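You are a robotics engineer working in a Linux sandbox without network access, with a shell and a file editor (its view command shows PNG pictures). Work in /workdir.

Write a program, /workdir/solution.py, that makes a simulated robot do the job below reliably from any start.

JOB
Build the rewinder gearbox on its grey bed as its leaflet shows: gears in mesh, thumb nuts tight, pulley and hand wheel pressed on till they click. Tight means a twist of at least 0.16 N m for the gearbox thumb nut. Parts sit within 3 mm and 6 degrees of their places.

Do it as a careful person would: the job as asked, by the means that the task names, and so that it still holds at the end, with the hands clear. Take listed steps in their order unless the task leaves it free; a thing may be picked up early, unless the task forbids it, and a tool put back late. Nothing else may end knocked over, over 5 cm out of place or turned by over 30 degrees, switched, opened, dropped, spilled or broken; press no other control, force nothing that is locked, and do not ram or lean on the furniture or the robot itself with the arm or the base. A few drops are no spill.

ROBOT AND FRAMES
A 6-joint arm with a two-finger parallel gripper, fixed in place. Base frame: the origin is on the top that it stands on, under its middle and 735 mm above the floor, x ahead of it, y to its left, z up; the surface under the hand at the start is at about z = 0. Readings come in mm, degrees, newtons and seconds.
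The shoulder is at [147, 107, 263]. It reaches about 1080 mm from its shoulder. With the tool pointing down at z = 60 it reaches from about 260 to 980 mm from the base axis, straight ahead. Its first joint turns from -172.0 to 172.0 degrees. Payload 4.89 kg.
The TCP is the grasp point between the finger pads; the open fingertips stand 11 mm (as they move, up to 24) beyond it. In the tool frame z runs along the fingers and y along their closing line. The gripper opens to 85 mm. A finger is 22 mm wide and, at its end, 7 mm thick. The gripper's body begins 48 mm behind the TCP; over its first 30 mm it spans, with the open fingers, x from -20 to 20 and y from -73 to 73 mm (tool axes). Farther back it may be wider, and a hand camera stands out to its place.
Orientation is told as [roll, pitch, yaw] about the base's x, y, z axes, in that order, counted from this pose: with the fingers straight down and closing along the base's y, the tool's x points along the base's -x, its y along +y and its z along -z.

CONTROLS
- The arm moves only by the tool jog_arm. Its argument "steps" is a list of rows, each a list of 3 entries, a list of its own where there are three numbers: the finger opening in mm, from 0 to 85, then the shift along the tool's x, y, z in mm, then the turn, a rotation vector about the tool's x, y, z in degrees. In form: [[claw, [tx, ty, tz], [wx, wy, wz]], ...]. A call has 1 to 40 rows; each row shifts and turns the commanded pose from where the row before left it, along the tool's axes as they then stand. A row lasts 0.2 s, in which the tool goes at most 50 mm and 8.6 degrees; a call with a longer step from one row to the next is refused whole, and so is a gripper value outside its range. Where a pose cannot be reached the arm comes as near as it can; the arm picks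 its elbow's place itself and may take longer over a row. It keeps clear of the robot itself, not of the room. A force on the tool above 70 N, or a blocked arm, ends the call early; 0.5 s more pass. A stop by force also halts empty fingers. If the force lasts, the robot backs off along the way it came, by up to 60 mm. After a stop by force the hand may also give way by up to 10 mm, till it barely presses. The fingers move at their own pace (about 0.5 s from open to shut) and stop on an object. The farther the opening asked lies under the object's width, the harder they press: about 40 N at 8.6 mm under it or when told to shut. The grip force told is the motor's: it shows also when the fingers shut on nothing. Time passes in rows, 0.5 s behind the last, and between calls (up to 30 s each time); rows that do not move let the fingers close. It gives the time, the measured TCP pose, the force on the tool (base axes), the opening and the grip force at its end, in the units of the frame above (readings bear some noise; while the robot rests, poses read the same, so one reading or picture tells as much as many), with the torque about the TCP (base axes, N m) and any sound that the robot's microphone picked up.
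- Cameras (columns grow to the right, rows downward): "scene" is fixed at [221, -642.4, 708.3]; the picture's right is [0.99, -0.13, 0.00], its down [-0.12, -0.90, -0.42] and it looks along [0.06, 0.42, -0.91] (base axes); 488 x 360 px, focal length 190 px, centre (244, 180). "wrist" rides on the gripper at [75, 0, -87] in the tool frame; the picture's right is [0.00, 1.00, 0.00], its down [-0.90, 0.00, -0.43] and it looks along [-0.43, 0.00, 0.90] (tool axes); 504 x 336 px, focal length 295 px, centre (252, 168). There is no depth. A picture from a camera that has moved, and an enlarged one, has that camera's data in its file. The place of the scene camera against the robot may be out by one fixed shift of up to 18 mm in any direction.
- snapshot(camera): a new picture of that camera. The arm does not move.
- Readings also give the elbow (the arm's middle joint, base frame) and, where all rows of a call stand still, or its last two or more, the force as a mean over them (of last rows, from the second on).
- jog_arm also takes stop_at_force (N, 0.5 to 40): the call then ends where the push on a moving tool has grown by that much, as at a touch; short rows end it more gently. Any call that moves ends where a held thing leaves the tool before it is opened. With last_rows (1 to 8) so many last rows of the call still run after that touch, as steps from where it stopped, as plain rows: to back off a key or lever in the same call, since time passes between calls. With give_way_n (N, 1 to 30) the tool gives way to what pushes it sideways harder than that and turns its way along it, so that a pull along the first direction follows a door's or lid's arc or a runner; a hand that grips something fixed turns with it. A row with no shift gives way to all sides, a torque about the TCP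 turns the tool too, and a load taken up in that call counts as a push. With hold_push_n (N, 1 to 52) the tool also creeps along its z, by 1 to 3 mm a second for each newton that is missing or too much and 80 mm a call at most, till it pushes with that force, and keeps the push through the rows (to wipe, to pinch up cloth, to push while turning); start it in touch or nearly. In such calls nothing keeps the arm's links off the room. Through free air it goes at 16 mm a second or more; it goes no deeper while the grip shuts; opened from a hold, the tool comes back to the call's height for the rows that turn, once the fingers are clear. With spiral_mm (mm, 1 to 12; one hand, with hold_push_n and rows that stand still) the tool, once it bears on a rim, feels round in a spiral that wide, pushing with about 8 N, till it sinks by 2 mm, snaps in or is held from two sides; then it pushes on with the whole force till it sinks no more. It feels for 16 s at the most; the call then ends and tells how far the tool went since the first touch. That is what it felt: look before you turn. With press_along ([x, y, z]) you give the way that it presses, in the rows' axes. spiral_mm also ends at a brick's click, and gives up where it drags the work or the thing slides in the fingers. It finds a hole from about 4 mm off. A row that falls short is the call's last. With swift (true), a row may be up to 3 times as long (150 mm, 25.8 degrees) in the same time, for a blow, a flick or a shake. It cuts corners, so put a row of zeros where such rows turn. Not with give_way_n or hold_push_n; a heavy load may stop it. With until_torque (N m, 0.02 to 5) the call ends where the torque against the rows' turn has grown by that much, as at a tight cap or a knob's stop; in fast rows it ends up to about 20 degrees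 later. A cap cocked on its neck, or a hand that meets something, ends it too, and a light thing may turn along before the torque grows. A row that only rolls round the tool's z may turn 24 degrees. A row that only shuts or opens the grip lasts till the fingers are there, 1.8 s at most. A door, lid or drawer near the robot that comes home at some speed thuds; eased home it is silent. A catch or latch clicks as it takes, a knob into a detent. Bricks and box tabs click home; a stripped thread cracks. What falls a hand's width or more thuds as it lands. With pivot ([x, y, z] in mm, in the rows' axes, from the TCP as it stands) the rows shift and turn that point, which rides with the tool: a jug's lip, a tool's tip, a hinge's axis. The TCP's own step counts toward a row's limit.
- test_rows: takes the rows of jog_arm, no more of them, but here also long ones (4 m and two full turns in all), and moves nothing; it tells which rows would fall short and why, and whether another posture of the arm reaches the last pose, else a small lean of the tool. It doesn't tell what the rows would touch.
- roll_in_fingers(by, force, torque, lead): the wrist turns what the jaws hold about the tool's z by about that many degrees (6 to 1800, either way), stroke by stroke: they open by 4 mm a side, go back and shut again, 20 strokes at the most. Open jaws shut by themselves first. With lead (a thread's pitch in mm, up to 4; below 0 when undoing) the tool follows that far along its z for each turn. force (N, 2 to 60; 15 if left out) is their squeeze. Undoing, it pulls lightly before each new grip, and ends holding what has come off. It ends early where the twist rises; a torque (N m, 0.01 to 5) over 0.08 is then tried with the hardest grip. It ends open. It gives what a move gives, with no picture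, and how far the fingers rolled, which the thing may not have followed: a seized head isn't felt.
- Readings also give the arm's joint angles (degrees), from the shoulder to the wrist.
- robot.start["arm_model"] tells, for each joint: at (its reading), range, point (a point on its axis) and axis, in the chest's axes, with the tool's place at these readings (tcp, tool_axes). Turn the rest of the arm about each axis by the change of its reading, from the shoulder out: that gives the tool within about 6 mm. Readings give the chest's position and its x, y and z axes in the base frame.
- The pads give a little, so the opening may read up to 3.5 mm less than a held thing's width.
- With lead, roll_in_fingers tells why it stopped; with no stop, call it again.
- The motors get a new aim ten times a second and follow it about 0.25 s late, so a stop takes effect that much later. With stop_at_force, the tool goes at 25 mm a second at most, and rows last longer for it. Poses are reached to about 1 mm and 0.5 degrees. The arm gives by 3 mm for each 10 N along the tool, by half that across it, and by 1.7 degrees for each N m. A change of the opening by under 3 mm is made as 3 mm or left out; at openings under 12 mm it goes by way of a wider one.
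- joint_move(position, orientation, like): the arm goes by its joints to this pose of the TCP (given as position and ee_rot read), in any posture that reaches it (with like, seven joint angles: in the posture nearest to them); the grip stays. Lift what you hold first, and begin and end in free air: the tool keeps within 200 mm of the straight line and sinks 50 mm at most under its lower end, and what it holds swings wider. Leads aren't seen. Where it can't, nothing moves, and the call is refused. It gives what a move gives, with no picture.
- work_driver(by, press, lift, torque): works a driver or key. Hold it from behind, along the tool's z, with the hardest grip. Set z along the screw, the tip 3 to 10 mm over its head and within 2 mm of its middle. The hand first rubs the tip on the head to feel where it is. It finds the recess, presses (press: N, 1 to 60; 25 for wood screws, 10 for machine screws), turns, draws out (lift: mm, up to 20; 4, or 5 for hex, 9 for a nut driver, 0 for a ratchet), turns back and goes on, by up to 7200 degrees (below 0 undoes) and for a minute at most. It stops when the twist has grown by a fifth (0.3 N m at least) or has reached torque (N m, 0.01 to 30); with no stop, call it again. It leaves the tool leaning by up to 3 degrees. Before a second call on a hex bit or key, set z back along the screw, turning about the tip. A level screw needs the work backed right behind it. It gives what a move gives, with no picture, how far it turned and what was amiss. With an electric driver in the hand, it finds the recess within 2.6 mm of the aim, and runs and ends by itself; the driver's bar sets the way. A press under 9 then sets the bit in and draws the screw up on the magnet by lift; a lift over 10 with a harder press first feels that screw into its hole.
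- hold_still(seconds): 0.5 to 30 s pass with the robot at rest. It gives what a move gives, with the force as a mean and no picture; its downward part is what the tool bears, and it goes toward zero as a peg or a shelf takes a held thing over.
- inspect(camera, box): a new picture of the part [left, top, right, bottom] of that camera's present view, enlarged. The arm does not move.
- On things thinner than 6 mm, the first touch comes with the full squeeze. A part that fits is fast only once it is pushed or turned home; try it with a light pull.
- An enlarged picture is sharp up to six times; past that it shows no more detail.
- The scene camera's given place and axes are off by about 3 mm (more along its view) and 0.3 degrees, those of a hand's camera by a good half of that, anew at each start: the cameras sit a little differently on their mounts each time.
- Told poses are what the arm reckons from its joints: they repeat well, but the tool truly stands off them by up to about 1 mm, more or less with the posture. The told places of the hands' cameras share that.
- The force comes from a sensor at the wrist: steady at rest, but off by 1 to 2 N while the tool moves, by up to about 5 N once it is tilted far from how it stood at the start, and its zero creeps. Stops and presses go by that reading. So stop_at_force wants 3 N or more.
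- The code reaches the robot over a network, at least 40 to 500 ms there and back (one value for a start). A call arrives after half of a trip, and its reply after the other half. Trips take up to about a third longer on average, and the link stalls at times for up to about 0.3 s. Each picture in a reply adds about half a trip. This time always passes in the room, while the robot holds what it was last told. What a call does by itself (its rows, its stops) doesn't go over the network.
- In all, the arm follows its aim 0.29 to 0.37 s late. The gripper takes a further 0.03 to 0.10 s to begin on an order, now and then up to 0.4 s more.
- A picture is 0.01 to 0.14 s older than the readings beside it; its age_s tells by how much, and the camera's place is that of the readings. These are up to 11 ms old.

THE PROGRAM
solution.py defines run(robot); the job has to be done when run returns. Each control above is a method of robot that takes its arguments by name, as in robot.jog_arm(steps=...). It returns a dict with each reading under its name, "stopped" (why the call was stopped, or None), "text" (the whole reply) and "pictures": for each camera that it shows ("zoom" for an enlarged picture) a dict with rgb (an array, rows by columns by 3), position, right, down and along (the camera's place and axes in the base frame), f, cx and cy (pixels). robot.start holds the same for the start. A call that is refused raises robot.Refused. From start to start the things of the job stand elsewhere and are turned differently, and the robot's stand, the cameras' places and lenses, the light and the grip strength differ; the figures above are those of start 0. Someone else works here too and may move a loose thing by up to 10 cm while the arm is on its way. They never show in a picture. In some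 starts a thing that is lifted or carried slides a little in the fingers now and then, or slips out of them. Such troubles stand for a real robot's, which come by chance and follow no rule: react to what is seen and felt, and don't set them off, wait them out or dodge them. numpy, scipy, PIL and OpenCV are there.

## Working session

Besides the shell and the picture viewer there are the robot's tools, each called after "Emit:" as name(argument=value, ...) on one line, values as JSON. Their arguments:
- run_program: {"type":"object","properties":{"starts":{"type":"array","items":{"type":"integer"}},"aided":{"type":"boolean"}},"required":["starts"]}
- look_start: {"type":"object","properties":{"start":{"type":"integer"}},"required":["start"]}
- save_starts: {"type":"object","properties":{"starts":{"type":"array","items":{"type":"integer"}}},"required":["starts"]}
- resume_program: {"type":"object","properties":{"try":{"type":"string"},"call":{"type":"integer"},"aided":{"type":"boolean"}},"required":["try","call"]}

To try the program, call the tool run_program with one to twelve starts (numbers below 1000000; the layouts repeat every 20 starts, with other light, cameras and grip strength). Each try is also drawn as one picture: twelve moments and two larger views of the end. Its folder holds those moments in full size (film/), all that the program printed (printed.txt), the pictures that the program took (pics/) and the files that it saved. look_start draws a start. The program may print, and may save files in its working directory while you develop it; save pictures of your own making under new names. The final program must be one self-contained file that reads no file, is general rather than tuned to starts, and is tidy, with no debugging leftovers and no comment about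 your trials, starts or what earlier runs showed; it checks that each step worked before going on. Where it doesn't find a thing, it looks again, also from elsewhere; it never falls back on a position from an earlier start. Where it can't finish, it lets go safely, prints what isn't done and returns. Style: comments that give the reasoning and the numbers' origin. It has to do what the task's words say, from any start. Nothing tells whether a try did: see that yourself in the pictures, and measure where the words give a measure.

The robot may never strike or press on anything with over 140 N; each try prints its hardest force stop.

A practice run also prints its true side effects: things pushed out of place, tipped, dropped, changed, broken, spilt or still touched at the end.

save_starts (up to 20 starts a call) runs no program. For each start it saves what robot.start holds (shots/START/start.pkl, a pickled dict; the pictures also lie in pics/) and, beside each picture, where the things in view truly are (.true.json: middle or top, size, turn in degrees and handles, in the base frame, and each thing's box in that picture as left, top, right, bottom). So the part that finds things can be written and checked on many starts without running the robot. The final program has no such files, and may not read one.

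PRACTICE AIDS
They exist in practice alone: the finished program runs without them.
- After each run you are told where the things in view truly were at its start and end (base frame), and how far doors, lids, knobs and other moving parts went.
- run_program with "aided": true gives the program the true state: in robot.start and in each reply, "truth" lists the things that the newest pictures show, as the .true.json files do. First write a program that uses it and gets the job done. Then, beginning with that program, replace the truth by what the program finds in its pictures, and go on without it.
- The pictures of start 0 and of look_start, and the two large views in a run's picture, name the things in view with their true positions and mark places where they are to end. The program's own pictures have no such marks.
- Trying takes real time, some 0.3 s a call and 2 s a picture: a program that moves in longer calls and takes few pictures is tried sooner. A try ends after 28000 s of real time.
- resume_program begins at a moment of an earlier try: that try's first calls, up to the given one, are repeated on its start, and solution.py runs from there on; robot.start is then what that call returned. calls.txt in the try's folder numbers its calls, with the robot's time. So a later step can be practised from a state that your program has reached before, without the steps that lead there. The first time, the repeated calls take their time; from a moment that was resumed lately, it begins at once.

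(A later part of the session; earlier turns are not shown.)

View /workdir/view/a.png

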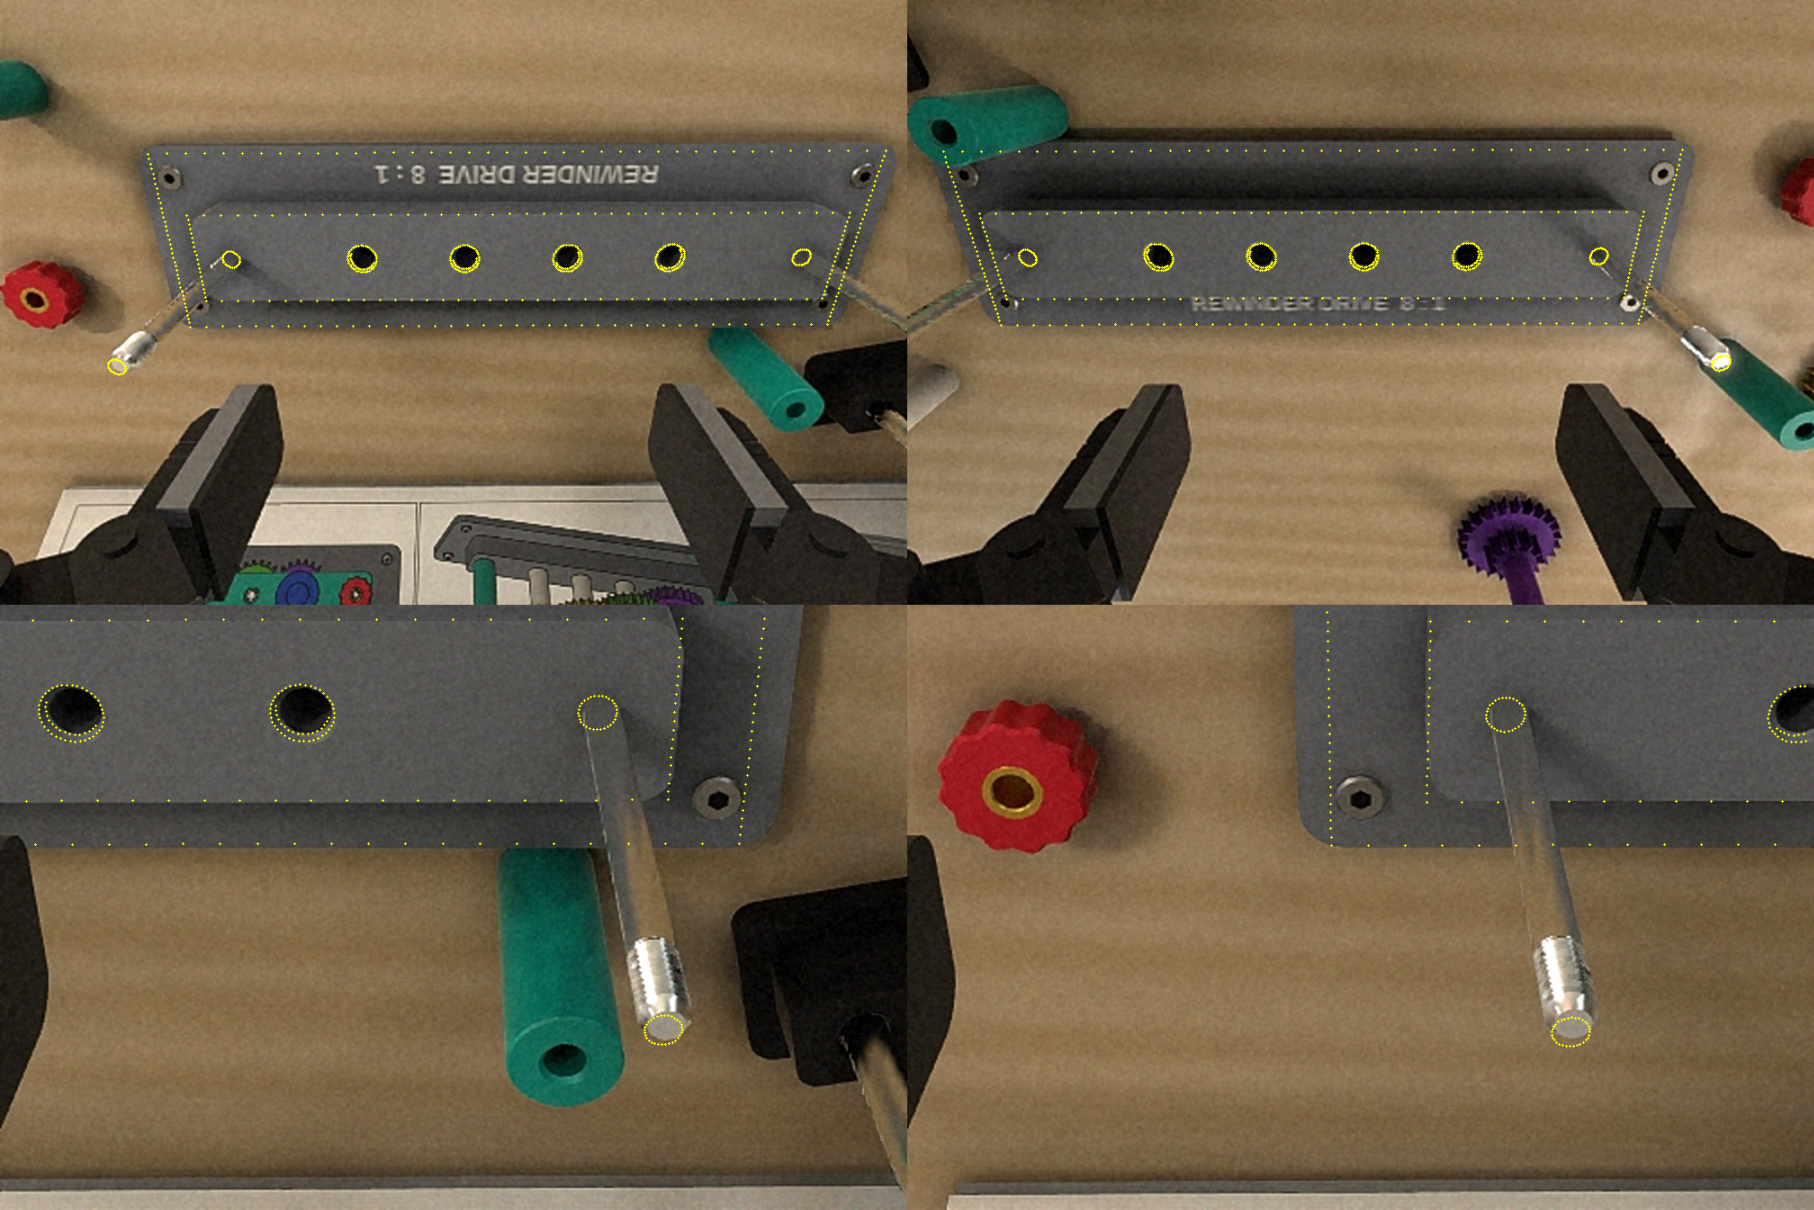

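```bash
cd /workdir && ls -la . src dev runs && cat src/a_base.py
```

```text
.:
total 44
drwxr-xr-x  9 agent agent 4096 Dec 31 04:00 .
drwxr-xr-x 22 root  root  4096 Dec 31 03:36 ..
drwxr-xr-x  2 agent agent 4096 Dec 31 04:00 dev
drwxr-xr-x  2 agent agent 4096 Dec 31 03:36 pics
drwxr-xr-x 12 agent agent 4096 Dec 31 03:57 runs
drwxr-xr-x 22 agent agent 4096 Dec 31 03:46 shots
-rw-r--r--  1 agent agent 3629 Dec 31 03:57 solution.py
drwxr-xr-x  2 agent agent 4096 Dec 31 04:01 src
drwxr-xr-x  3 agent agent 4096 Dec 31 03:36 start0
drwxr-xr-x  2 agent agent 4096 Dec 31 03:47 view

dev:
total 36
drwxr-xr-x 2 agent agent 4096 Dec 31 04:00 .
drwxr-xr-x 9 agent agent 4096 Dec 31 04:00 ..
-rw-r--r-- 1 agent agent 1178 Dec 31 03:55 ba0.py
-rw-r--r-- 1 agent agent 1545 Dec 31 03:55 ba1.py
-rw-r--r-- 1 agent agent  680 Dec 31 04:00 dl.py
-rw-r--r-- 1 agent agent 3006 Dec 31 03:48 lib0.py
-rw-r--r-- 1 agent agent 1035 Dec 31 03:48 mont.py
-rw-r--r-- 1 agent agent 1441 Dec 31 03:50 plotlay.py
-rw-r--r-- 1 agent agent 3857 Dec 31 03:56 prof.py

runs:
total 48
drwxr-xr-x 12 agent agent 4096 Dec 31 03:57 .
drwxr-xr-x  9 agent agent 4096 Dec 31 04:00 ..
drwxr-xr-x  3 agent agent 4096 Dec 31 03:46 002_start1
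drwxr-xr-x  4 agent agent 4096 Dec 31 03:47 003_start5
drwxr-xr-x  4 agent agent 4096 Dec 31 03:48 004_start5
drwxr-xr-x  4 agent agent 4096 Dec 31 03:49 005_start5
drwxr-xr-x  4 agent agent 4096 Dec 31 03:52 006_start5
drwxr-xr-x  4 agent agent 4096 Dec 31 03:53 007_start5
drwxr-xr-x  4 agent agent 4096 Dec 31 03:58 008_start0
drwxr-xr-x  4 agent agent 4096 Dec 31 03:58 008_start15
drwxr-xr-x  4 agent agent 4096 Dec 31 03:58 008_start19
drwxr-xr-x  4 agent agent 4096 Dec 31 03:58 008_start9

src:
total 36
drwxr-xr-x 2 agent agent  4096 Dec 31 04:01 .
drwxr-xr-x 9 agent agent  4096 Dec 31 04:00 ..
-rw-r--r-- 1 agent agent  7315 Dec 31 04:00 a_base.py
-rw-r--r-- 1 agent agent  7160 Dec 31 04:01 b_pics.py
-rw-r--r-- 1 agent agent 10626 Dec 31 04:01 c_fit.py
import math

import cv2
import numpy as np
from scipy.optimize import least_squares
from scipy.spatial.transform import Rotation

# ---------------------------------------------------------------- geometry

UP = np.array([0.0, 0.0, 1.0])
DOWN = np.diag([-1.0, 1.0, -1.0])       # the tool's axes at roll = pitch = yaw = 0


def turn(vector):
    """Rotation matrix of a rotation vector in degrees."""
    return Rotation.from_rotvec(np.asarray(vector, float), degrees=True).as_matrix()


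def turn_of(matrix):
    return Rotation.from_matrix(matrix).as_rotvec(degrees=True)


def about_z(angle):
    c, s = math.cos(math.radians(angle)), math.sin(math.radians(angle))
    return np.array([[c, -s, 0.0], [s, c, 0.0], [0.0, 0.0, 1.0]])


def about_y(angle):
    c, s = math.cos(math.radians(angle)), math.sin(math.radians(angle))
    return np.array([[c, 0.0, s], [0.0, 1.0, 0.0], [-s, 0.0, c]])


def tool_axes(yaw, lean=0.0):
    """Fingers down, closing level; a positive lean raises the camera's side."""
    return about_z(yaw) @ about_y(lean) @ DOWN


def heading(vector):
    return math.degrees(math.atan2(vector[1], vector[0]))


def along(angle):
    return about_z(angle)[:, 0]


def wrap(angle, period=360.0):
    return (angle + period / 2) % period - period / 2


def unit(vector):
    return vector / np.linalg.norm(vector, axis=-1, keepdims=True)


def apart(a, b):
    """Level distance of two points."""
    return math.hypot(a[0] - b[0], a[1] - b[1])


def at_height(point, z):
    return np.array([point[0], point[1], z], float)


class Pose:
    """A place and axes (columns) in an outer frame."""

    def __init__(self, p, R=None):
        self.p = np.array(p, float)
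        self.R = np.eye(3) if R is None else np.array(R, float)

    def __matmul__(self, inner):
        return Pose(self.p + self.R @ inner.p, self.R @ inner.R)

    def inverse(self):
        return Pose(-self.R.T @ self.p, self.R.T)

    def out(self, points):
        return np.asarray(points, float) @ self.R.T + self.p

    def into(self, points):
        return (np.asarray(points, float) - self.p) @ self.R

    def shifted(self, shift):
        return Pose(self.p + shift, self.R)

    def raised(self, dz):
        return Pose(self.p + UP * dz, self.R)


class Trouble(Exception):
    """A step did not work; the text says what was seen or felt."""


# ---------------------------------------------------------------- the arm

# Link lengths as robot.start["arm_model"] gives them.
SHOULDER = np.array([60.0, 0.0, 263.0])     # where the first two joint axes cross
UPPER_ARM, FOREARM = 425.0, 392.2
WRIST_ASIDE, WRIST_LINK, WRIST_TO_TCP = 134.0, 100.0, 242.0
ROLL_LIMIT = 170.0                          # the last joint ends at 175 degrees
INNER_REACH = 285.0                         # nearer than this the wrist meets the robot's column


class Posture:
    """The arm's elbow-up posture for a tool pose."""

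    def __init__(self, pose):
        z = pose.R[:, 2]
        self.wrist = pose.p - WRIST_TO_TCP * z
        w = self.wrist - SHOULDER
        self.radius = max(math.hypot(w[0], w[1]), WRIST_ASIDE + 1)
        self.swing = heading(w) - math.degrees(math.asin(WRIST_ASIDE / self.radius))
        ahead, left = along(self.swing), along(self.swing + 90)
        self.forearm_end = self.wrist - WRIST_LINK * unit(np.cross(z, left)) - WRIST_ASIDE * left
        a, b = (self.forearm_end - SHOULDER) @ ahead, self.forearm_end[2] - SHOULDER[2]
        self.stretch = math.hypot(a, b)
        fold = (UPPER_ARM ** 2 + self.stretch ** 2 - FOREARM ** 2) / (2 * UPPER_ARM * self.stretch)
        rise = math.atan2(b, a) + math.acos(min(1.0, max(-1.0, fold)))
        self.elbow = SHOULDER + UPPER_ARM * (math.cos(rise) * ahead + math.sin(rise) * UP)
        y0 = unit(left - (left @ z) * z)
        y = pose.R[:, 1]
        self.roll = math.degrees(math.atan2(np.cross(y0, y) @ z, y0 @ y))

    def reachable(self, spare=0.0):
        # 8 mm short of the straight arm the elbow still bends by 16 degrees and steers well.
        return (self.stretch < UPPER_ARM + FOREARM - 8 - spare and self.radius > INNER_REACH + spare
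                and abs(self.roll) < ROLL_LIMIT - spare / 2)


def between(a, b, arc=False):
    """Poses from a to b, one row apart. The last joint is never led through its end stop;
    with arc the way goes round the robot's column instead of straight."""
    whole = turn_of(b.R @ a.R.T)
    pa, pb = Posture(a), Posture(b)
    spin = (pb.swing - pa.swing) - (pb.roll - pa.roll)
    if np.linalg.norm(whole) < 30 and abs(spin) < 90:
        spin = 0.0
    rest = turn_of(about_z(-spin) @ b.R @ a.R.T)
    count = max(1, math.ceil(np.linalg.norm(b.p - a.p) / (32 if arc else 45)),
                math.ceil((abs(spin) + np.linalg.norm(rest)) / 8.0))
    poses = []
    for t in np.arange(1, count + 1) / count:
        p = a.p + t * (b.p - a.p)
        if arc:
            ra, rb = apart(a.p, SHOULDER), apart(b.p, SHOULDER)
            ha, hb = heading(a.p - SHOULDER), heading(b.p - SHOULDER)
            p = at_height(SHOULDER + along(ha + t * (hb - ha)) * (ra + t * (rb - ra)), p[2])
        poses.append(Pose(p, about_z(t * spin) @ turn(t * rest) @ a.R))
    return poses


class Arm:
    """Turns poses into rows of jog_arm and keeps the newest readings."""

    def __init__(self, robot):
        self.robot = robot
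        self.claw = 85.0
        self.take(robot.start)

    def take(self, reply):
        self.reply = reply
        R = Rotation.from_euler("xyz", reply["ee_rot"], degrees=True).as_matrix() @ DOWN
        self.pose = Pose(reply["position"], R)
        self.force = np.array(reply["contact_force"], float)
        self.gap = reply["finger_gap"]
        return reply

    def rows(self, poses):
        rows, before = [], self.pose
        for pose in poses:
            step = before.inverse() @ pose
            rows.append([float(self.claw), step.p.tolist(), turn_of(step.R).tolist()])
            before = pose
        return rows

    def still(self, count):
        return [[float(self.claw), [0.0, 0.0, 0.0], [0.0, 0.0, 0.0]] for _ in range(count)]

    def jog(self, rows, **options):
        """Runs the rows, 40 a call; returns why it stopped early, or None."""
        for first in range(0, len(rows), 40):
            reply = self.take(self.robot.jog_arm(steps=rows[first:first + 40], **options))
            if reply["stopped"]:
                return reply["stopped"]
        return None

    def follow(self, poses, rest=0, **options):
        return self.jog(self.rows(poses) + self.still(rest), **options)

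    def allows(self, poses):
        """Whether the robot's own check for reach and self-collision passes these poses."""
        picks = poses[::-1][::len(poses) // 40 + 1][::-1]
        return "would fall short" not in self.robot.test_rows(steps=self.rows(picks))

    def settle(self, pose, within=0.15):
        """Takes out what is left of the servo's error; the readings are steady to 0.1 mm."""
        for _ in range(3):
            left = self.pose.inverse() @ pose
            if np.linalg.norm(left.p) < within and np.linalg.norm(turn_of(left.R)) < within:
                return
            self.follow(between(self.pose, pose), rest=1)

    def set_claw(self, opening):
        self.claw = opening
        self.jog(self.still(2))
```

```bash
cd /workdir && cat src/b_pics.py src/c_fit.py && cat dev/dl.py dev/mont.py && cat solution.py
```

```text
# ---------------------------------------------------------------- pictures

# The hand camera as the robot's description gives it: right, down and along in the tool's axes.
MOUNT = Pose([75.0, 0.0, -87.0], np.array([[0.0, 1.0, 0.0], [-0.9027, 0.0, -0.4302], [-0.4302, 0.0, 0.9027]]).T)
MOUNT.R = Rotation.from_matrix(MOUNT.R).as_matrix()
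WIDTH, HEIGHT = 504, 336


def tip_reach(gap):
    """How far the fingertips stand beyond the TCP. Each finger swings on a 57.5 mm link,
    which gives the described 11 mm when open and 24 mm when shut."""
    return math.sqrt(57.5 ** 2 - (gap / 2 - 5.7) ** 2) - 33.0


class View:
    """A picture of the hand camera and the pose of the tool that it was taken from."""

    def __init__(self, eye, picture, tool, gap):
        self.eye, self.tool, self.gap = eye, tool, gap
        self.f, self.centre = picture["f"], np.array([picture["cx"], picture["cy"]], float)
        self.rgb = np.asarray(picture["rgb"], np.float32) if "rgb" in picture else None
        self.slopes = {}

    @property
    def camera(self):
        return self.tool @ self.eye.mount

    def project(self, points, camera=None):
        q = (camera or self.camera).into(points)
        return self.centre + self.f * q[..., :2] / np.maximum(q[..., 2:], 1e-3)

    def rays(self, pixels):
        q = (np.asarray(pixels, float) - self.centre) / self.f
        return np.concatenate([q, np.ones_like(q[..., :1])], -1) @ self.camera.R.T

    def on_level(self, pixels, z):
        rays, origin = self.rays(pixels), self.camera.p
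        return origin + rays * (z - origin[2]) / np.minimum(rays[..., 2:], -1e-3)

    def scale(self, point):
        """Pixels a millimetre at that point."""
        return self.f / max(self.camera.into(point)[2], 1.0)

    def behind_fingers(self, points):
        """Whether the line of sight to each point passes through a finger or its links."""
        origin, q = self.eye.mount.p, self.tool.into(points)
        tip, hidden = tip_reach(self.gap), np.zeros(q.shape[:-1], bool)
        for x in (19.0, 11.5, 8.0, 4.0, 0.0, -4.0, -8.0, -11.5):
            t = (x - origin[0]) / np.minimum(q[..., 0] - origin[0], -1e-3)
            y = np.abs(origin[1] + t * (q[..., 1] - origin[1])) - self.gap / 2
            back = tip - (origin[2] + t * (q[..., 2] - origin[2]))
            hidden |= (t < 1) & (back > (-1 if x < 12 else 36)) & (y > -0.6) & (y < 10 + 0.6 * back)
        return hidden

    def shows(self, points, border=3):
        pixels = self.project(points)
        inside = (pixels > border).all(-1) & (pixels < [WIDTH - border, HEIGHT - border]).all(-1)
        return inside & ~self.behind_fingers(points)

    def slope(self, blur):
        """Structure tensor of the colour picture, in units of its own grain."""
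        if blur not in self.slopes:
            smooth = cv2.GaussianBlur(self.rgb, (0, 0), blur)
            gx, gy = (cv2.Sobel(smooth, cv2.CV_32F, i, 1 - i) for i in (1, 0))
            tensor = np.dstack([(gx * gx).sum(2), (gx * gy).sum(2), (gy * gy).sum(2)])
            self.slopes[blur] = tensor / max(np.percentile(tensor[..., 0] + tensor[..., 2], 45), 1.0)
        return self.slopes[blur]

    def edge_strength(self, pixels, normals, blur):
        t = sample(self.slope(blur), pixels)
        nx, ny = normals[..., 0], normals[..., 1]
        return np.sqrt(np.maximum(t[..., 0] * nx * nx + 2 * t[..., 1] * nx * ny + t[..., 2] * ny * ny, 0))


def sample(image, pixels):
    """Bilinear look-up on a 2-D array of pixel places; a pixel's middle is at +0.5."""
    q = np.clip(pixels - 0.5, -9, 9999).astype(np.float32)
    return cv2.remap(image, q[..., 0], q[..., 1], cv2.INTER_LINEAR)


class Eye:
    """The hand camera, with its mount as calibrated at this start."""

    def __init__(self, arm):
        self.arm = arm
        self.mount = MOUNT
        self.lens = {key: arm.robot.start["pictures"]["wrist"][key] for key in ("f", "cx", "cy")}
        self.wood = None            # the bench's chroma, which takes out the camera's colour cast

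    def blind(self, tool, gap=85.0):
        """The geometry of a picture from that pose, without taking it."""
        return View(self, self.lens, tool, gap)

    def view(self, picture):
        # The picture's axes are told more finely than ee_rot, so the tool's axes come from them.
        axes = np.stack([picture["right"], picture["down"], picture["along"]], 1)
        R = Rotation.from_matrix(axes).as_matrix() @ MOUNT.R.T
        return View(self, picture, Pose(self.arm.pose.p, R), self.arm.gap)

    def wide(self):
        return self.view(self.arm.robot.snapshot(camera="wrist")["pictures"]["wrist"])

    def close(self, points, margin):
        """An enlarged picture of these points, with a margin in mm; six times at the most."""
        blind = self.blind(self.arm.pose)
        points = np.atleast_2d(points)
        pixels, pad = blind.project(points), margin * blind.scale(points.mean(0))
        low, high = pixels.min(0) - pad, pixels.max(0) + pad
        high_px = 2 * int(min(max((high[1] - low[1]) / 2, (high[0] - low[0]) / 3, 28), HEIGHT / 2))
        size = np.array([high_px * 3 // 2, high_px])
        corner = np.clip((low + high - size) / 2, 0, [WIDTH, HEIGHT] - size).astype(int)
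        reply = self.arm.robot.inspect(camera="wrist", box=[int(k) for k in (*corner, *(corner + size))])
        return self.view(reply["pictures"]["zoom"])


def level_grid(frame, half_u, half_v, step):
    """Points of a level raster round a frame's origin; rows run along its y, columns along its x."""
    u, v = np.meshgrid(np.arange(-half_u, half_u + 1e-6, step), np.arange(-half_v, half_v + 1e-6, step))
    return frame.out(np.dstack([u, v, np.zeros_like(u)]))


def chroma(rgb):
    """Log red/green, log blue/green and log brightness; the first two hardly change with shade."""
    logs = np.log(rgb + 4.0)
    return np.stack([logs[..., 0] - logs[..., 1], logs[..., 2] - logs[..., 1], np.log(rgb.max(-1) + 4.0)], -1)


def wood_chroma(view):
    """The commonest warm colour of a picture of the bench."""
    c = chroma(cv2.GaussianBlur(view.rgb, (0, 0), 1.5)).reshape(-1, 3)
    warm = c[(c[:, 0] - c[:, 1] > 0.25) & (c[:, 2] > math.log(45))]
    if len(warm) < 2000:
        return None
    middle = np.median(warm[:, :2], 0)
    for _ in range(5):
        near = warm[np.abs(warm[:, :2] - middle).max(1) < 0.08]
        middle = near[:, :2].mean(0) if len(near) else middle
    return middle


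def against_wood(view, wood, blur=0.8):
    """Chroma and brightness of each pixel, counted from those of the bench."""
    c = chroma(cv2.GaussianBlur(view.rgb, (0, 0), blur))
    c[..., :2] -= wood
    bench = ((np.abs(c[..., :2]).max(2) < 0.08) & (c[..., 2] > np.percentile(c[..., 2], 75) - 0.7)).astype(np.float32)
    overall = np.median(c[..., 2][bench > 0]) if bench.sum() > 200 else np.median(c[..., 2])
    small = [cv2.resize(k, None, fx=0.125, fy=0.125, interpolation=cv2.INTER_AREA) for k in (bench * c[..., 2], bench)]
    total, weight = (cv2.GaussianBlur(k, (0, 0), 4) for k in small)
    c[..., 2] -= cv2.resize((total + 0.01 * overall) / (weight + 0.01), (WIDTH, HEIGHT))
    return c


# ---------------------------------------------------------------- fitting edges

ALL, NEAR, FAR = 0, 1, -1       # which half of a ring can be seen, as from the camera


class Outline:
    """The edges of a thing in its own frame: rings about its z (radius, height, half, and
    optionally x, y), round walls (radius, from, to) and straight lines (start, end)."""

    def __init__(self, rings=(), walls=(), lines=()):
        self.rings, self.walls, self.lines = rings, walls, lines

    def edges(self, pose, view):
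        """Points on the edges that the view shows, with their directions."""
        eye = pose.into(view.camera.p)
        points, ways = [], []
        for radius, z, half, *middle in self.rings:
            a = np.linspace(0, 2 * math.pi, int(np.clip(8 * radius, 32, 90)), endpoint=False)
            out = np.stack([np.cos(a), np.sin(a), 0 * a], 1)
            ring = radius * out + [*(middle or (0, 0)), z]
            facing = (out * unit(eye - ring)).sum(1)
            seen = np.ones(len(a), bool) if half == ALL else facing > 0.04 if half == NEAR else facing < -0.02
            points.append(ring[seen])
            ways.append(np.cross(UP, out)[seen])
        lines = [(np.array(a, float), np.array(b, float)) for a, b in self.lines]
        for radius, low, high in self.walls:
            off = math.hypot(eye[0], eye[1])
            if off > 2 * radius:
                for side in (-1, 1):
                    rim = radius * along(heading(eye) + side * math.degrees(math.acos(radius / off)))
                    lines.append((rim + UP * low, rim + UP * high))
        for a, b in lines:
            count = int(np.clip(np.linalg.norm(b - a) / 1.5, 3, 40))
            points.append(np.linspace(a, b, count))
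            ways.append(np.tile(unit(b - a), (count, 1)))
        points, ways = pose.out(np.concatenate(points)), np.concatenate(ways) @ pose.R.T
        seen = view.shows(points)
        points, ways = points[seen], ways[seen]
        pixels = view.project(points)
        run = unit(view.project(points + 0.01 * ways) - pixels + 1e-12)
        return points, pixels, run[:, ::-1] * [1, -1]


def edge_score(view, pixels, normals, blur):
    """0 to 1 for each point: how clearly an edge runs there in the expected direction."""
    s = view.edge_strength(pixels, normals, blur) - 1.5 * view.edge_strength(pixels, normals[..., ::-1] * [1, -1], blur)
    s = np.maximum(s, 0)
    return s / (s + 3)


def slide(view, outline, pose, span, ways=np.eye(3)[:2]):
    """Shifts the outline along two directions, by up to span mm, to where it meets most edges."""
    score = 0.0
    for last in (False, True):
        points, pixels, normals = outline.edges(pose, view)
        if len(points) < 12:
            return pose, 0.0
        scale = view.scale(points.mean(0))
        step = 0.8 / scale if last else max(span / 18, 1.0 / scale)
        ticks = np.arange(-math.ceil(span / step), math.ceil(span / step) + 1) * step
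        shifts = np.stack(np.meshgrid(ticks, ticks), -1).reshape(-1, 2)
        rate = np.stack([view.project(points + way) - pixels for way in ways])
        blur = 1.0 if last else min(3.0, max(1.0, round(0.6 * step * scale)))
        scores = edge_score(view, pixels + np.tensordot(shifts, rate, 1), normals, blur).mean(1)
        pose, score, span = pose.shifted(shifts[scores.argmax()] @ ways), scores.max(), 1.5 * step
    return pose, score


def refine(views, outline, pose, freedom, reaches=(4, 3, 2, 2)):
    """Least-squares fit of the outline to the nearest edges, within reaches (pixels).
    freedom lists (shift, turn) pairs in the base frame, each as large as is thought likely.
    Returns the pose and the share of the outline that lies on an edge."""
    shifts, turns = (np.array([k[i] for k in freedom], float) for i in (0, 1))
    start, amount, share = pose, np.zeros(len(freedom)), 0.0
    for reach in reaches:
        rates, offsets, weights = [], [], []
        for view in views:
            points, pixels, normals = outline.edges(pose, view)
            if len(points) < 6:
                continue
            ticks = np.arange(-reach - 0.25, reach + 0.3, 0.25)
            s = view.edge_strength(pixels[:, None] + normals[:, None] * ticks[:, None], normals[:, None], 1.0)
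            crest = (s[:, 1:-1] >= s[:, :-2]) & (s[:, 1:-1] > s[:, 2:])
            merit = np.where(crest, s[:, 1:-1] * np.exp(-(ticks[1:-1] / reach) ** 2), 0)
            strength = merit.max(1)
            offsets.append(ticks[1:-1][merit.argmax(1)])
            weights.append(np.where(strength > 2.2, strength / (strength + 4), 0))
            moved = [points + 0.01 * (shift + np.cross(np.radians(spin), points - pose.p)) for shift, spin in zip(shifts, turns)]
            rates.append(np.stack([((view.project(m) - pixels) * normals).sum(1) / 0.01 for m in moved], 1))
        if not rates:
            return start, 0.0
        rate, offset, weight = np.concatenate(rates), np.concatenate(offsets), np.concatenate(weights)
        change = np.zeros(len(freedom))
        for tolerance in (reach, reach / 2, 0.7, 0.7):
            # Neighbouring points share their errors, so each counts as 2 px uncertain.
            w = weight / (1 + ((offset - rate @ change) / tolerance) ** 2) / 2.0 ** 2
            change = np.linalg.solve(rate.T @ (rate * w[:, None]) + np.eye(len(amount)), rate.T @ (w * offset) - amount)
        amount += change
        pose = Pose(start.p + amount @ shifts, turn(amount @ turns) @ start.R)
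        share = np.mean((weight > 0) & (np.abs(offset - rate @ change) < 1.2))
    return pose, share


NONE = np.zeros(3)
ON_BENCH = [([5, 0, 0], NONE), ([0, 5, 0], NONE)]
YAW_FREE = [(NONE, [0, 0, 3])]
HEIGHT_FREE = [([0, 0, 2], NONE)]


# ---------------------------------------------------------------- the bed

# Measured from pictures. The bed's frame: x along the holes from the purple gear's place to the
# orange one's, y toward the leaflet, z from the bench.
BED_TOP = 20.0
HOLES = (-54.0, -18.0, 18.0, 54.0)
STUDS = (-100.0, 100.0)
STUD_TOP = 90.0
HOLE = Outline(rings=[(5.0, BED_TOP, ALL), (4.2, BED_TOP - 0.8, FAR)])
BED_HOLES = Outline(rings=[(*ring, u, 0.0) for u in HOLES for ring in HOLE.rings])


def bar_kernel(angle, step, parts):
    """A raster pattern of rectangles (half length, half width, weight), turned by the angle."""
    size = math.hypot(*np.max(parts, 0)[:2]) // step * step
    q = np.abs(level_grid(Pose(NONE), size, size, step) @ about_z(angle))
    kernel = np.zeros(q.shape[:2], np.float32)
    for half_u, half_v, weight in parts:
        kernel[(q[..., 0] <= half_u) & (q[..., 1] <= half_v)] = weight
    for sign in (1, -1):
        kernel[kernel * sign > 0] /= max(np.abs(kernel[kernel * sign > 0]).sum(), 1e-9)
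    return kernel


def best_bar(mask, grid, step, parts):
    """Where and at what angle a pattern of rectangles matches a mask best: (score, pose)."""
    best = (-1.0, None)
    for angle in range(0, 180, 4):
        match = cv2.filter2D(mask, -1, bar_kernel(angle, step, parts), borderType=cv2.BORDER_CONSTANT)
        at = np.unravel_index(match.argmax(), match.shape)
        if match[at] > best[0]:
            best = (float(match[at]), Pose(grid[at], about_z(angle)))
    return best


def hole_contrast(view, bed, span, twist):
    """Shifts and turns the bed till four dark spots lie at its holes: (contrast, pose)."""
    light = np.log(cv2.GaussianBlur(view.rgb.mean(2), (0, 0), max(0.6, 1.2 * view.scale(bed.p))) + 4)
    ticks = np.linspace(-span, span, 25)
    shifts = np.stack([*np.meshgrid(ticks, ticks), np.zeros((25, 25))], -1).reshape(-1, 1, 3)
    spots = np.array([[u + du, dv, BED_TOP] for u in HOLES for du, dv in ((0, 0), (-10, 0), (10, 0), (0, -10), (0, 10))])
    best = (-1.0, bed)
    for angle in np.linspace(-twist, twist, 9):
        pose = Pose(bed.p, about_z(angle) @ bed.R)
        value = sample(light, view.project(pose.out(spots) + shifts)).reshape(-1, 4, 5)
        contrast = value[..., 1:].min(2) - value[..., 0]
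        contrast = (contrast.min(1) + contrast.mean(1)) / 2
        if contrast.max() > best[0]:
            best = (float(contrast.max()), pose.shifted(shifts[contrast.argmax(), 0]))
    return best


def spot_bed(view, wood):
    """The bed in an overview: a dark grey 256 x 68 mm bar with four holes. None if it isn't there."""
    c = against_wood(view, wood)
    grey = (np.abs(c[..., 0] + 0.24) < 0.16) & (np.abs(c[..., 1] - 0.38) < 0.2) & (c[..., 2] < -0.1) & (c[..., 2] > -1.5)
    grid = level_grid(Pose([560, 0, 8]), 480, 720, 4)
    mask = sample(grey.astype(np.float32), view.project(grid)) * view.shows(grid)
    score, bed = best_bar(mask.astype(np.float32), grid, 4, [(150, 56, -1), (134, 40, 0), (126, 32, 1)])
    if score < 0.5:
        return None
    contrast, bed = hole_contrast(view, Pose(at_height(bed.p, 0), bed.R), 14, 5)
    return bed if contrast > 0.2 else None


def label_side(view, bed):
    """Above 0 if the bed's white lettering lies toward its -y, as it has to."""
    ink = []
    for side in (-1, 1):
        grid = level_grid(bed @ Pose([0, 26 * side, 6]), 45, 5, 0.5)
        strip = sample(view.rgb.mean(2), view.project(grid))
        ink.append(np.diff(cv2.GaussianBlur(strip, (0, 0), 1), axis=1).std() / strip.mean())
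    return ink[0] - ink[1]


def calibrate(eye, views, bed):
    """Finds the camera's true mount and the bed's place together, from the holes as seen with the
    hand turned several ways. Returns the bed and the error that is left, in mm."""
    sights = []
    for view in views:
        rough, _ = slide(view, BED_HOLES, hole_contrast(view, bed, 9, 2)[1], 1.5)
        rough, _ = refine([view], BED_HOLES, rough, ON_BENCH + YAW_FREE)
        for u in HOLES:
            hole, share = refine([view], HOLE, rough @ Pose([u, 0, 0]), ON_BENCH, (2, 2))
            if share > 0.4:
                sights.append((view, u, view.project(hole.raised(BED_TOP).p)))
    if len({view for view, _, _ in sights}) < 4:
        return bed, math.inf

    def apply(x):
        eye.mount = MOUNT @ Pose(x[:3], turn(x[3:6]))
        return Pose(bed.p + [x[6], x[7], 0], about_z(x[8]) @ bed.R)

    def errors(x):
        pose = apply(x)
        misses = [(view.on_level(pixel, BED_TOP) - pose.out([u, 0, 0]))[:2] for view, u, pixel in sights]
        # A sighting is good to 0.1 mm; the mount is off by some 2 mm and 0.2 degrees.
        return np.concatenate([np.ravel(misses) / 0.1, x[:3] / 2.0, x[3:6] / 0.2])

    result = least_squares(errors, np.zeros(9), loss="soft_l1", diff_step=None)
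    return apply(result.x), 0.1 * float(np.sqrt(np.mean(result.fun[:-6] ** 2)))
import glob,pickle,sys,numpy as np,cv2
from mont import mont
np.set_printoptions(precision=2,suppress=True,linewidth=170)
src=''.join(open(f).read() for f in sorted(glob.glob('/workdir/src/[a-y]_*.py')))
exec(compile(src,'src','exec'),globals())
class FEye(Eye):
    def __init__(s): s.mount=MOUNT; s.lens=dict(f=294.8,cx=252.,cy=168.); s.wood=None
def mkview(eye,l):
    p=l['pic']; R=Rotation.from_matrix(np.stack([p['right'],p['down'],p['along']],1)).as_matrix()@MOUNT.R.T
    return View(eye,p,Pose(l['pos'],R),l['gap'])
def load(r): return pickle.load(open(f'/workdir/runs/{r}/log.pkl','rb'))
def bgr(v,g=1.0): return np.clip(v.rgb[...,::-1]*g,0,255).astype(np.uint8).copy()
import sys,cv2,numpy as np,glob
def mont(ims,cols,scale=1,out='/workdir/view/a.png',gain=1.0):
    h=max(i.shape[0] for i in ims); w=max(i.shape[1] for i in ims)
    L=[]
    for i in ims:
        z=np.zeros((h,w,3),np.uint8); z[:i.shape[0],:i.shape[1]]=np.clip(i*float(gain),0,255); L.append(z)
    while len(L)%cols: L.append(L[0]*0)
    m=np.vstack([np.hstack(L[r*cols:r*cols+cols]) for r in range(len(L)//cols)])
    if scale!=1: m=cv2.resize(m,None,fx=scale,fy=scale,interpolation=cv2.INTER_CUBIC if scale>1 else cv2.INTER_AREA)
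    cv2.imwrite(out,m)
if __name__=='__main__':
    run,cols,scale,gain=sys.argv[1],int(sys.argv[2]),float(sys.argv[3]),float(sys.argv[4])
    ims=[]
    d=glob.glob(f'/workdir/runs/{run}_*')[0]
    for a in sys.argv[5:]:
        rr=a.split('-'); 
        for n in range(int(rr[0]),int(rr[-1])+1):
            for f in sorted(glob.glob(f'{d}/pics/{n:03d}_*.png')):
                im=cv2.imread(f); cv2.putText(im,str(n),(3,16),0,0.55,(0,255,255),1); ims.append(im)
    mont(ims,cols,scale,gain=gain)
import numpy as np, cv2, pickle, math
from scipy.spatial.transform import Rotation as Rot
DOWN=np.diag([-1.,1.,-1.])
def rot_of(rpy): return Rot.from_euler('xyz',rpy,degrees=True).as_matrix()@DOWN
def rz(a): return Rot.from_euler('z',a,degrees=True).as_matrix()
def toolR(yaw,pitch=0): return rz(yaw)@Rot.from_euler('y',pitch,degrees=True).as_matrix()@DOWN
CAMP=np.array([75,0,-87.]); CAMA=np.array([-0.43,0,0.903])
class Arm:
    def __init__(s,robot):
        s.r=robot; s.last=robot.start; s.p=np.array(s.last['position'],float); s.R=rot_of(s.last['ee_rot']); s.claw=85; s.n=0; s.log=[]
    def sync(s):
        s.p=np.array(s.last['position'],float); s.R=rot_of(s.last['ee_rot'])
    def rows(s,p,R,step=45,ang=8.0):
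        d=np.array(p,float)-s.p; w=Rot.from_matrix(s.R.T@R).as_rotvec(degrees=True)
        n=max(1,math.ceil(np.linalg.norm(d)/step),math.ceil(np.linalg.norm(w)/ang))
        out=[]; Rc=s.R
        for i in range(n):
            out.append([float(s.claw),(Rc.T@d/n).tolist(),(w/n).tolist()])
            Rc=Rc@Rot.from_rotvec(w/n,degrees=True).as_matrix()
        return out
    def jog(s,rows,**k):
        s.last=s.r.jog_arm(steps=rows,**k); s.n+=1
        return s.last
    def move(s,p,R=None,step=45,ang=8.0,still=0,**k):
        R=s.R if R is None else R
        rows=s.rows(p,R,step,ang)+[[float(s.claw),[0,0,0],[0,0,0]]]*still
        for i in range(0,len(rows),40):
            r=s.jog(rows[i:i+40],**k)
            if r['stopped']: break
        e=np.array(r['position'])-p; w=Rot.from_matrix(rot_of(r['ee_rot'])@R.T).as_rotvec(degrees=True)
        print('move',s.n,np.round(p,1),'err',np.round(e,2),np.round(w,2),'F',r['contact_force'],'gap',r['finger_gap'],r['stopped'] or '')
        if r['stopped'] or np.linalg.norm(e)>4: print(r['text']); s.sync()
        else: s.p=np.array(p,float); s.R=R
        return r
    def grip(s,c,n=3):
        s.claw=c; r=s.jog([[float(c),[0,0,0],[0,0,0]]]*n); print('grip',c,r['finger_gap'],r['finger_force'],r['position'],r['contact_force']); return r
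    def shot(s,box=None,cam='wrist',tag=''):
        r=s.r.snapshot(camera=cam) if box is None else s.r.inspect(camera=cam,box=[int(b) for b in box]); s.n+=1
        pic=r['pictures'][cam if box is None else 'zoom']
        s.log.append(dict(n=s.n,tag=tag,pic=pic,pos=s.last['position'],rot=s.last['ee_rot'],gap=s.last['finger_gap'],truth=r.get('truth')))
        s.truth=r.get('truth')
        return pic
    def save(s): pickle.dump(s.log,open('log.pkl','wb'))
    def campose(s,target,R,dist):
        return np.array(target,float)-R@CAMA*dist-R@CAMP
def proj(pic,P):
    d=np.asarray(P,float)-pic['position']; z=d@pic['along']
    return np.stack([pic['cx']+pic['f']*(d@pic['right'])/z,pic['cy']+pic['f']*(d@pic['down'])/z],-1)
def ray(pic,uv):
    uv=np.asarray(uv,float)
    return pic['along']+((uv[...,0:1]-pic['cx'])*pic['right']+(uv[...,1:2]-pic['cy'])*pic['down'])/pic['f']
def onz(pic,uv,z):
    d=ray(pic,uv); return pic['position']+d*((z-pic['position'][2])/d[...,2:3])
def run(robot):
    a=Arm(robot)
    a.log.append(dict(tag='scene',pic=robot.start['pictures']['scene'],truth=robot.start['truth']))
    c=np.median([t['centre'] for t in robot.start['truth']],0); az=math.degrees(math.atan2(c[1],c[0]-60))
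    a.move(np.array([a.p[0],a.p[1],400]))
    for d in (-22,0,22):
        e=rz(az+d)@[1,0,0]
        a.move(np.array([60,0,400])+e*480,toolR(az+d),still=1)
        a.shot(tag='over')
        if d==0:
            a.shot([0,0,252,168],tag='z'); a.shot([252,0,504,168],tag='z')
    a.move(np.array([60,0,380])+(rz(az)@[1,0,0])*720,toolR(az),still=1)
    a.shot(tag='over')
    a.save()
```

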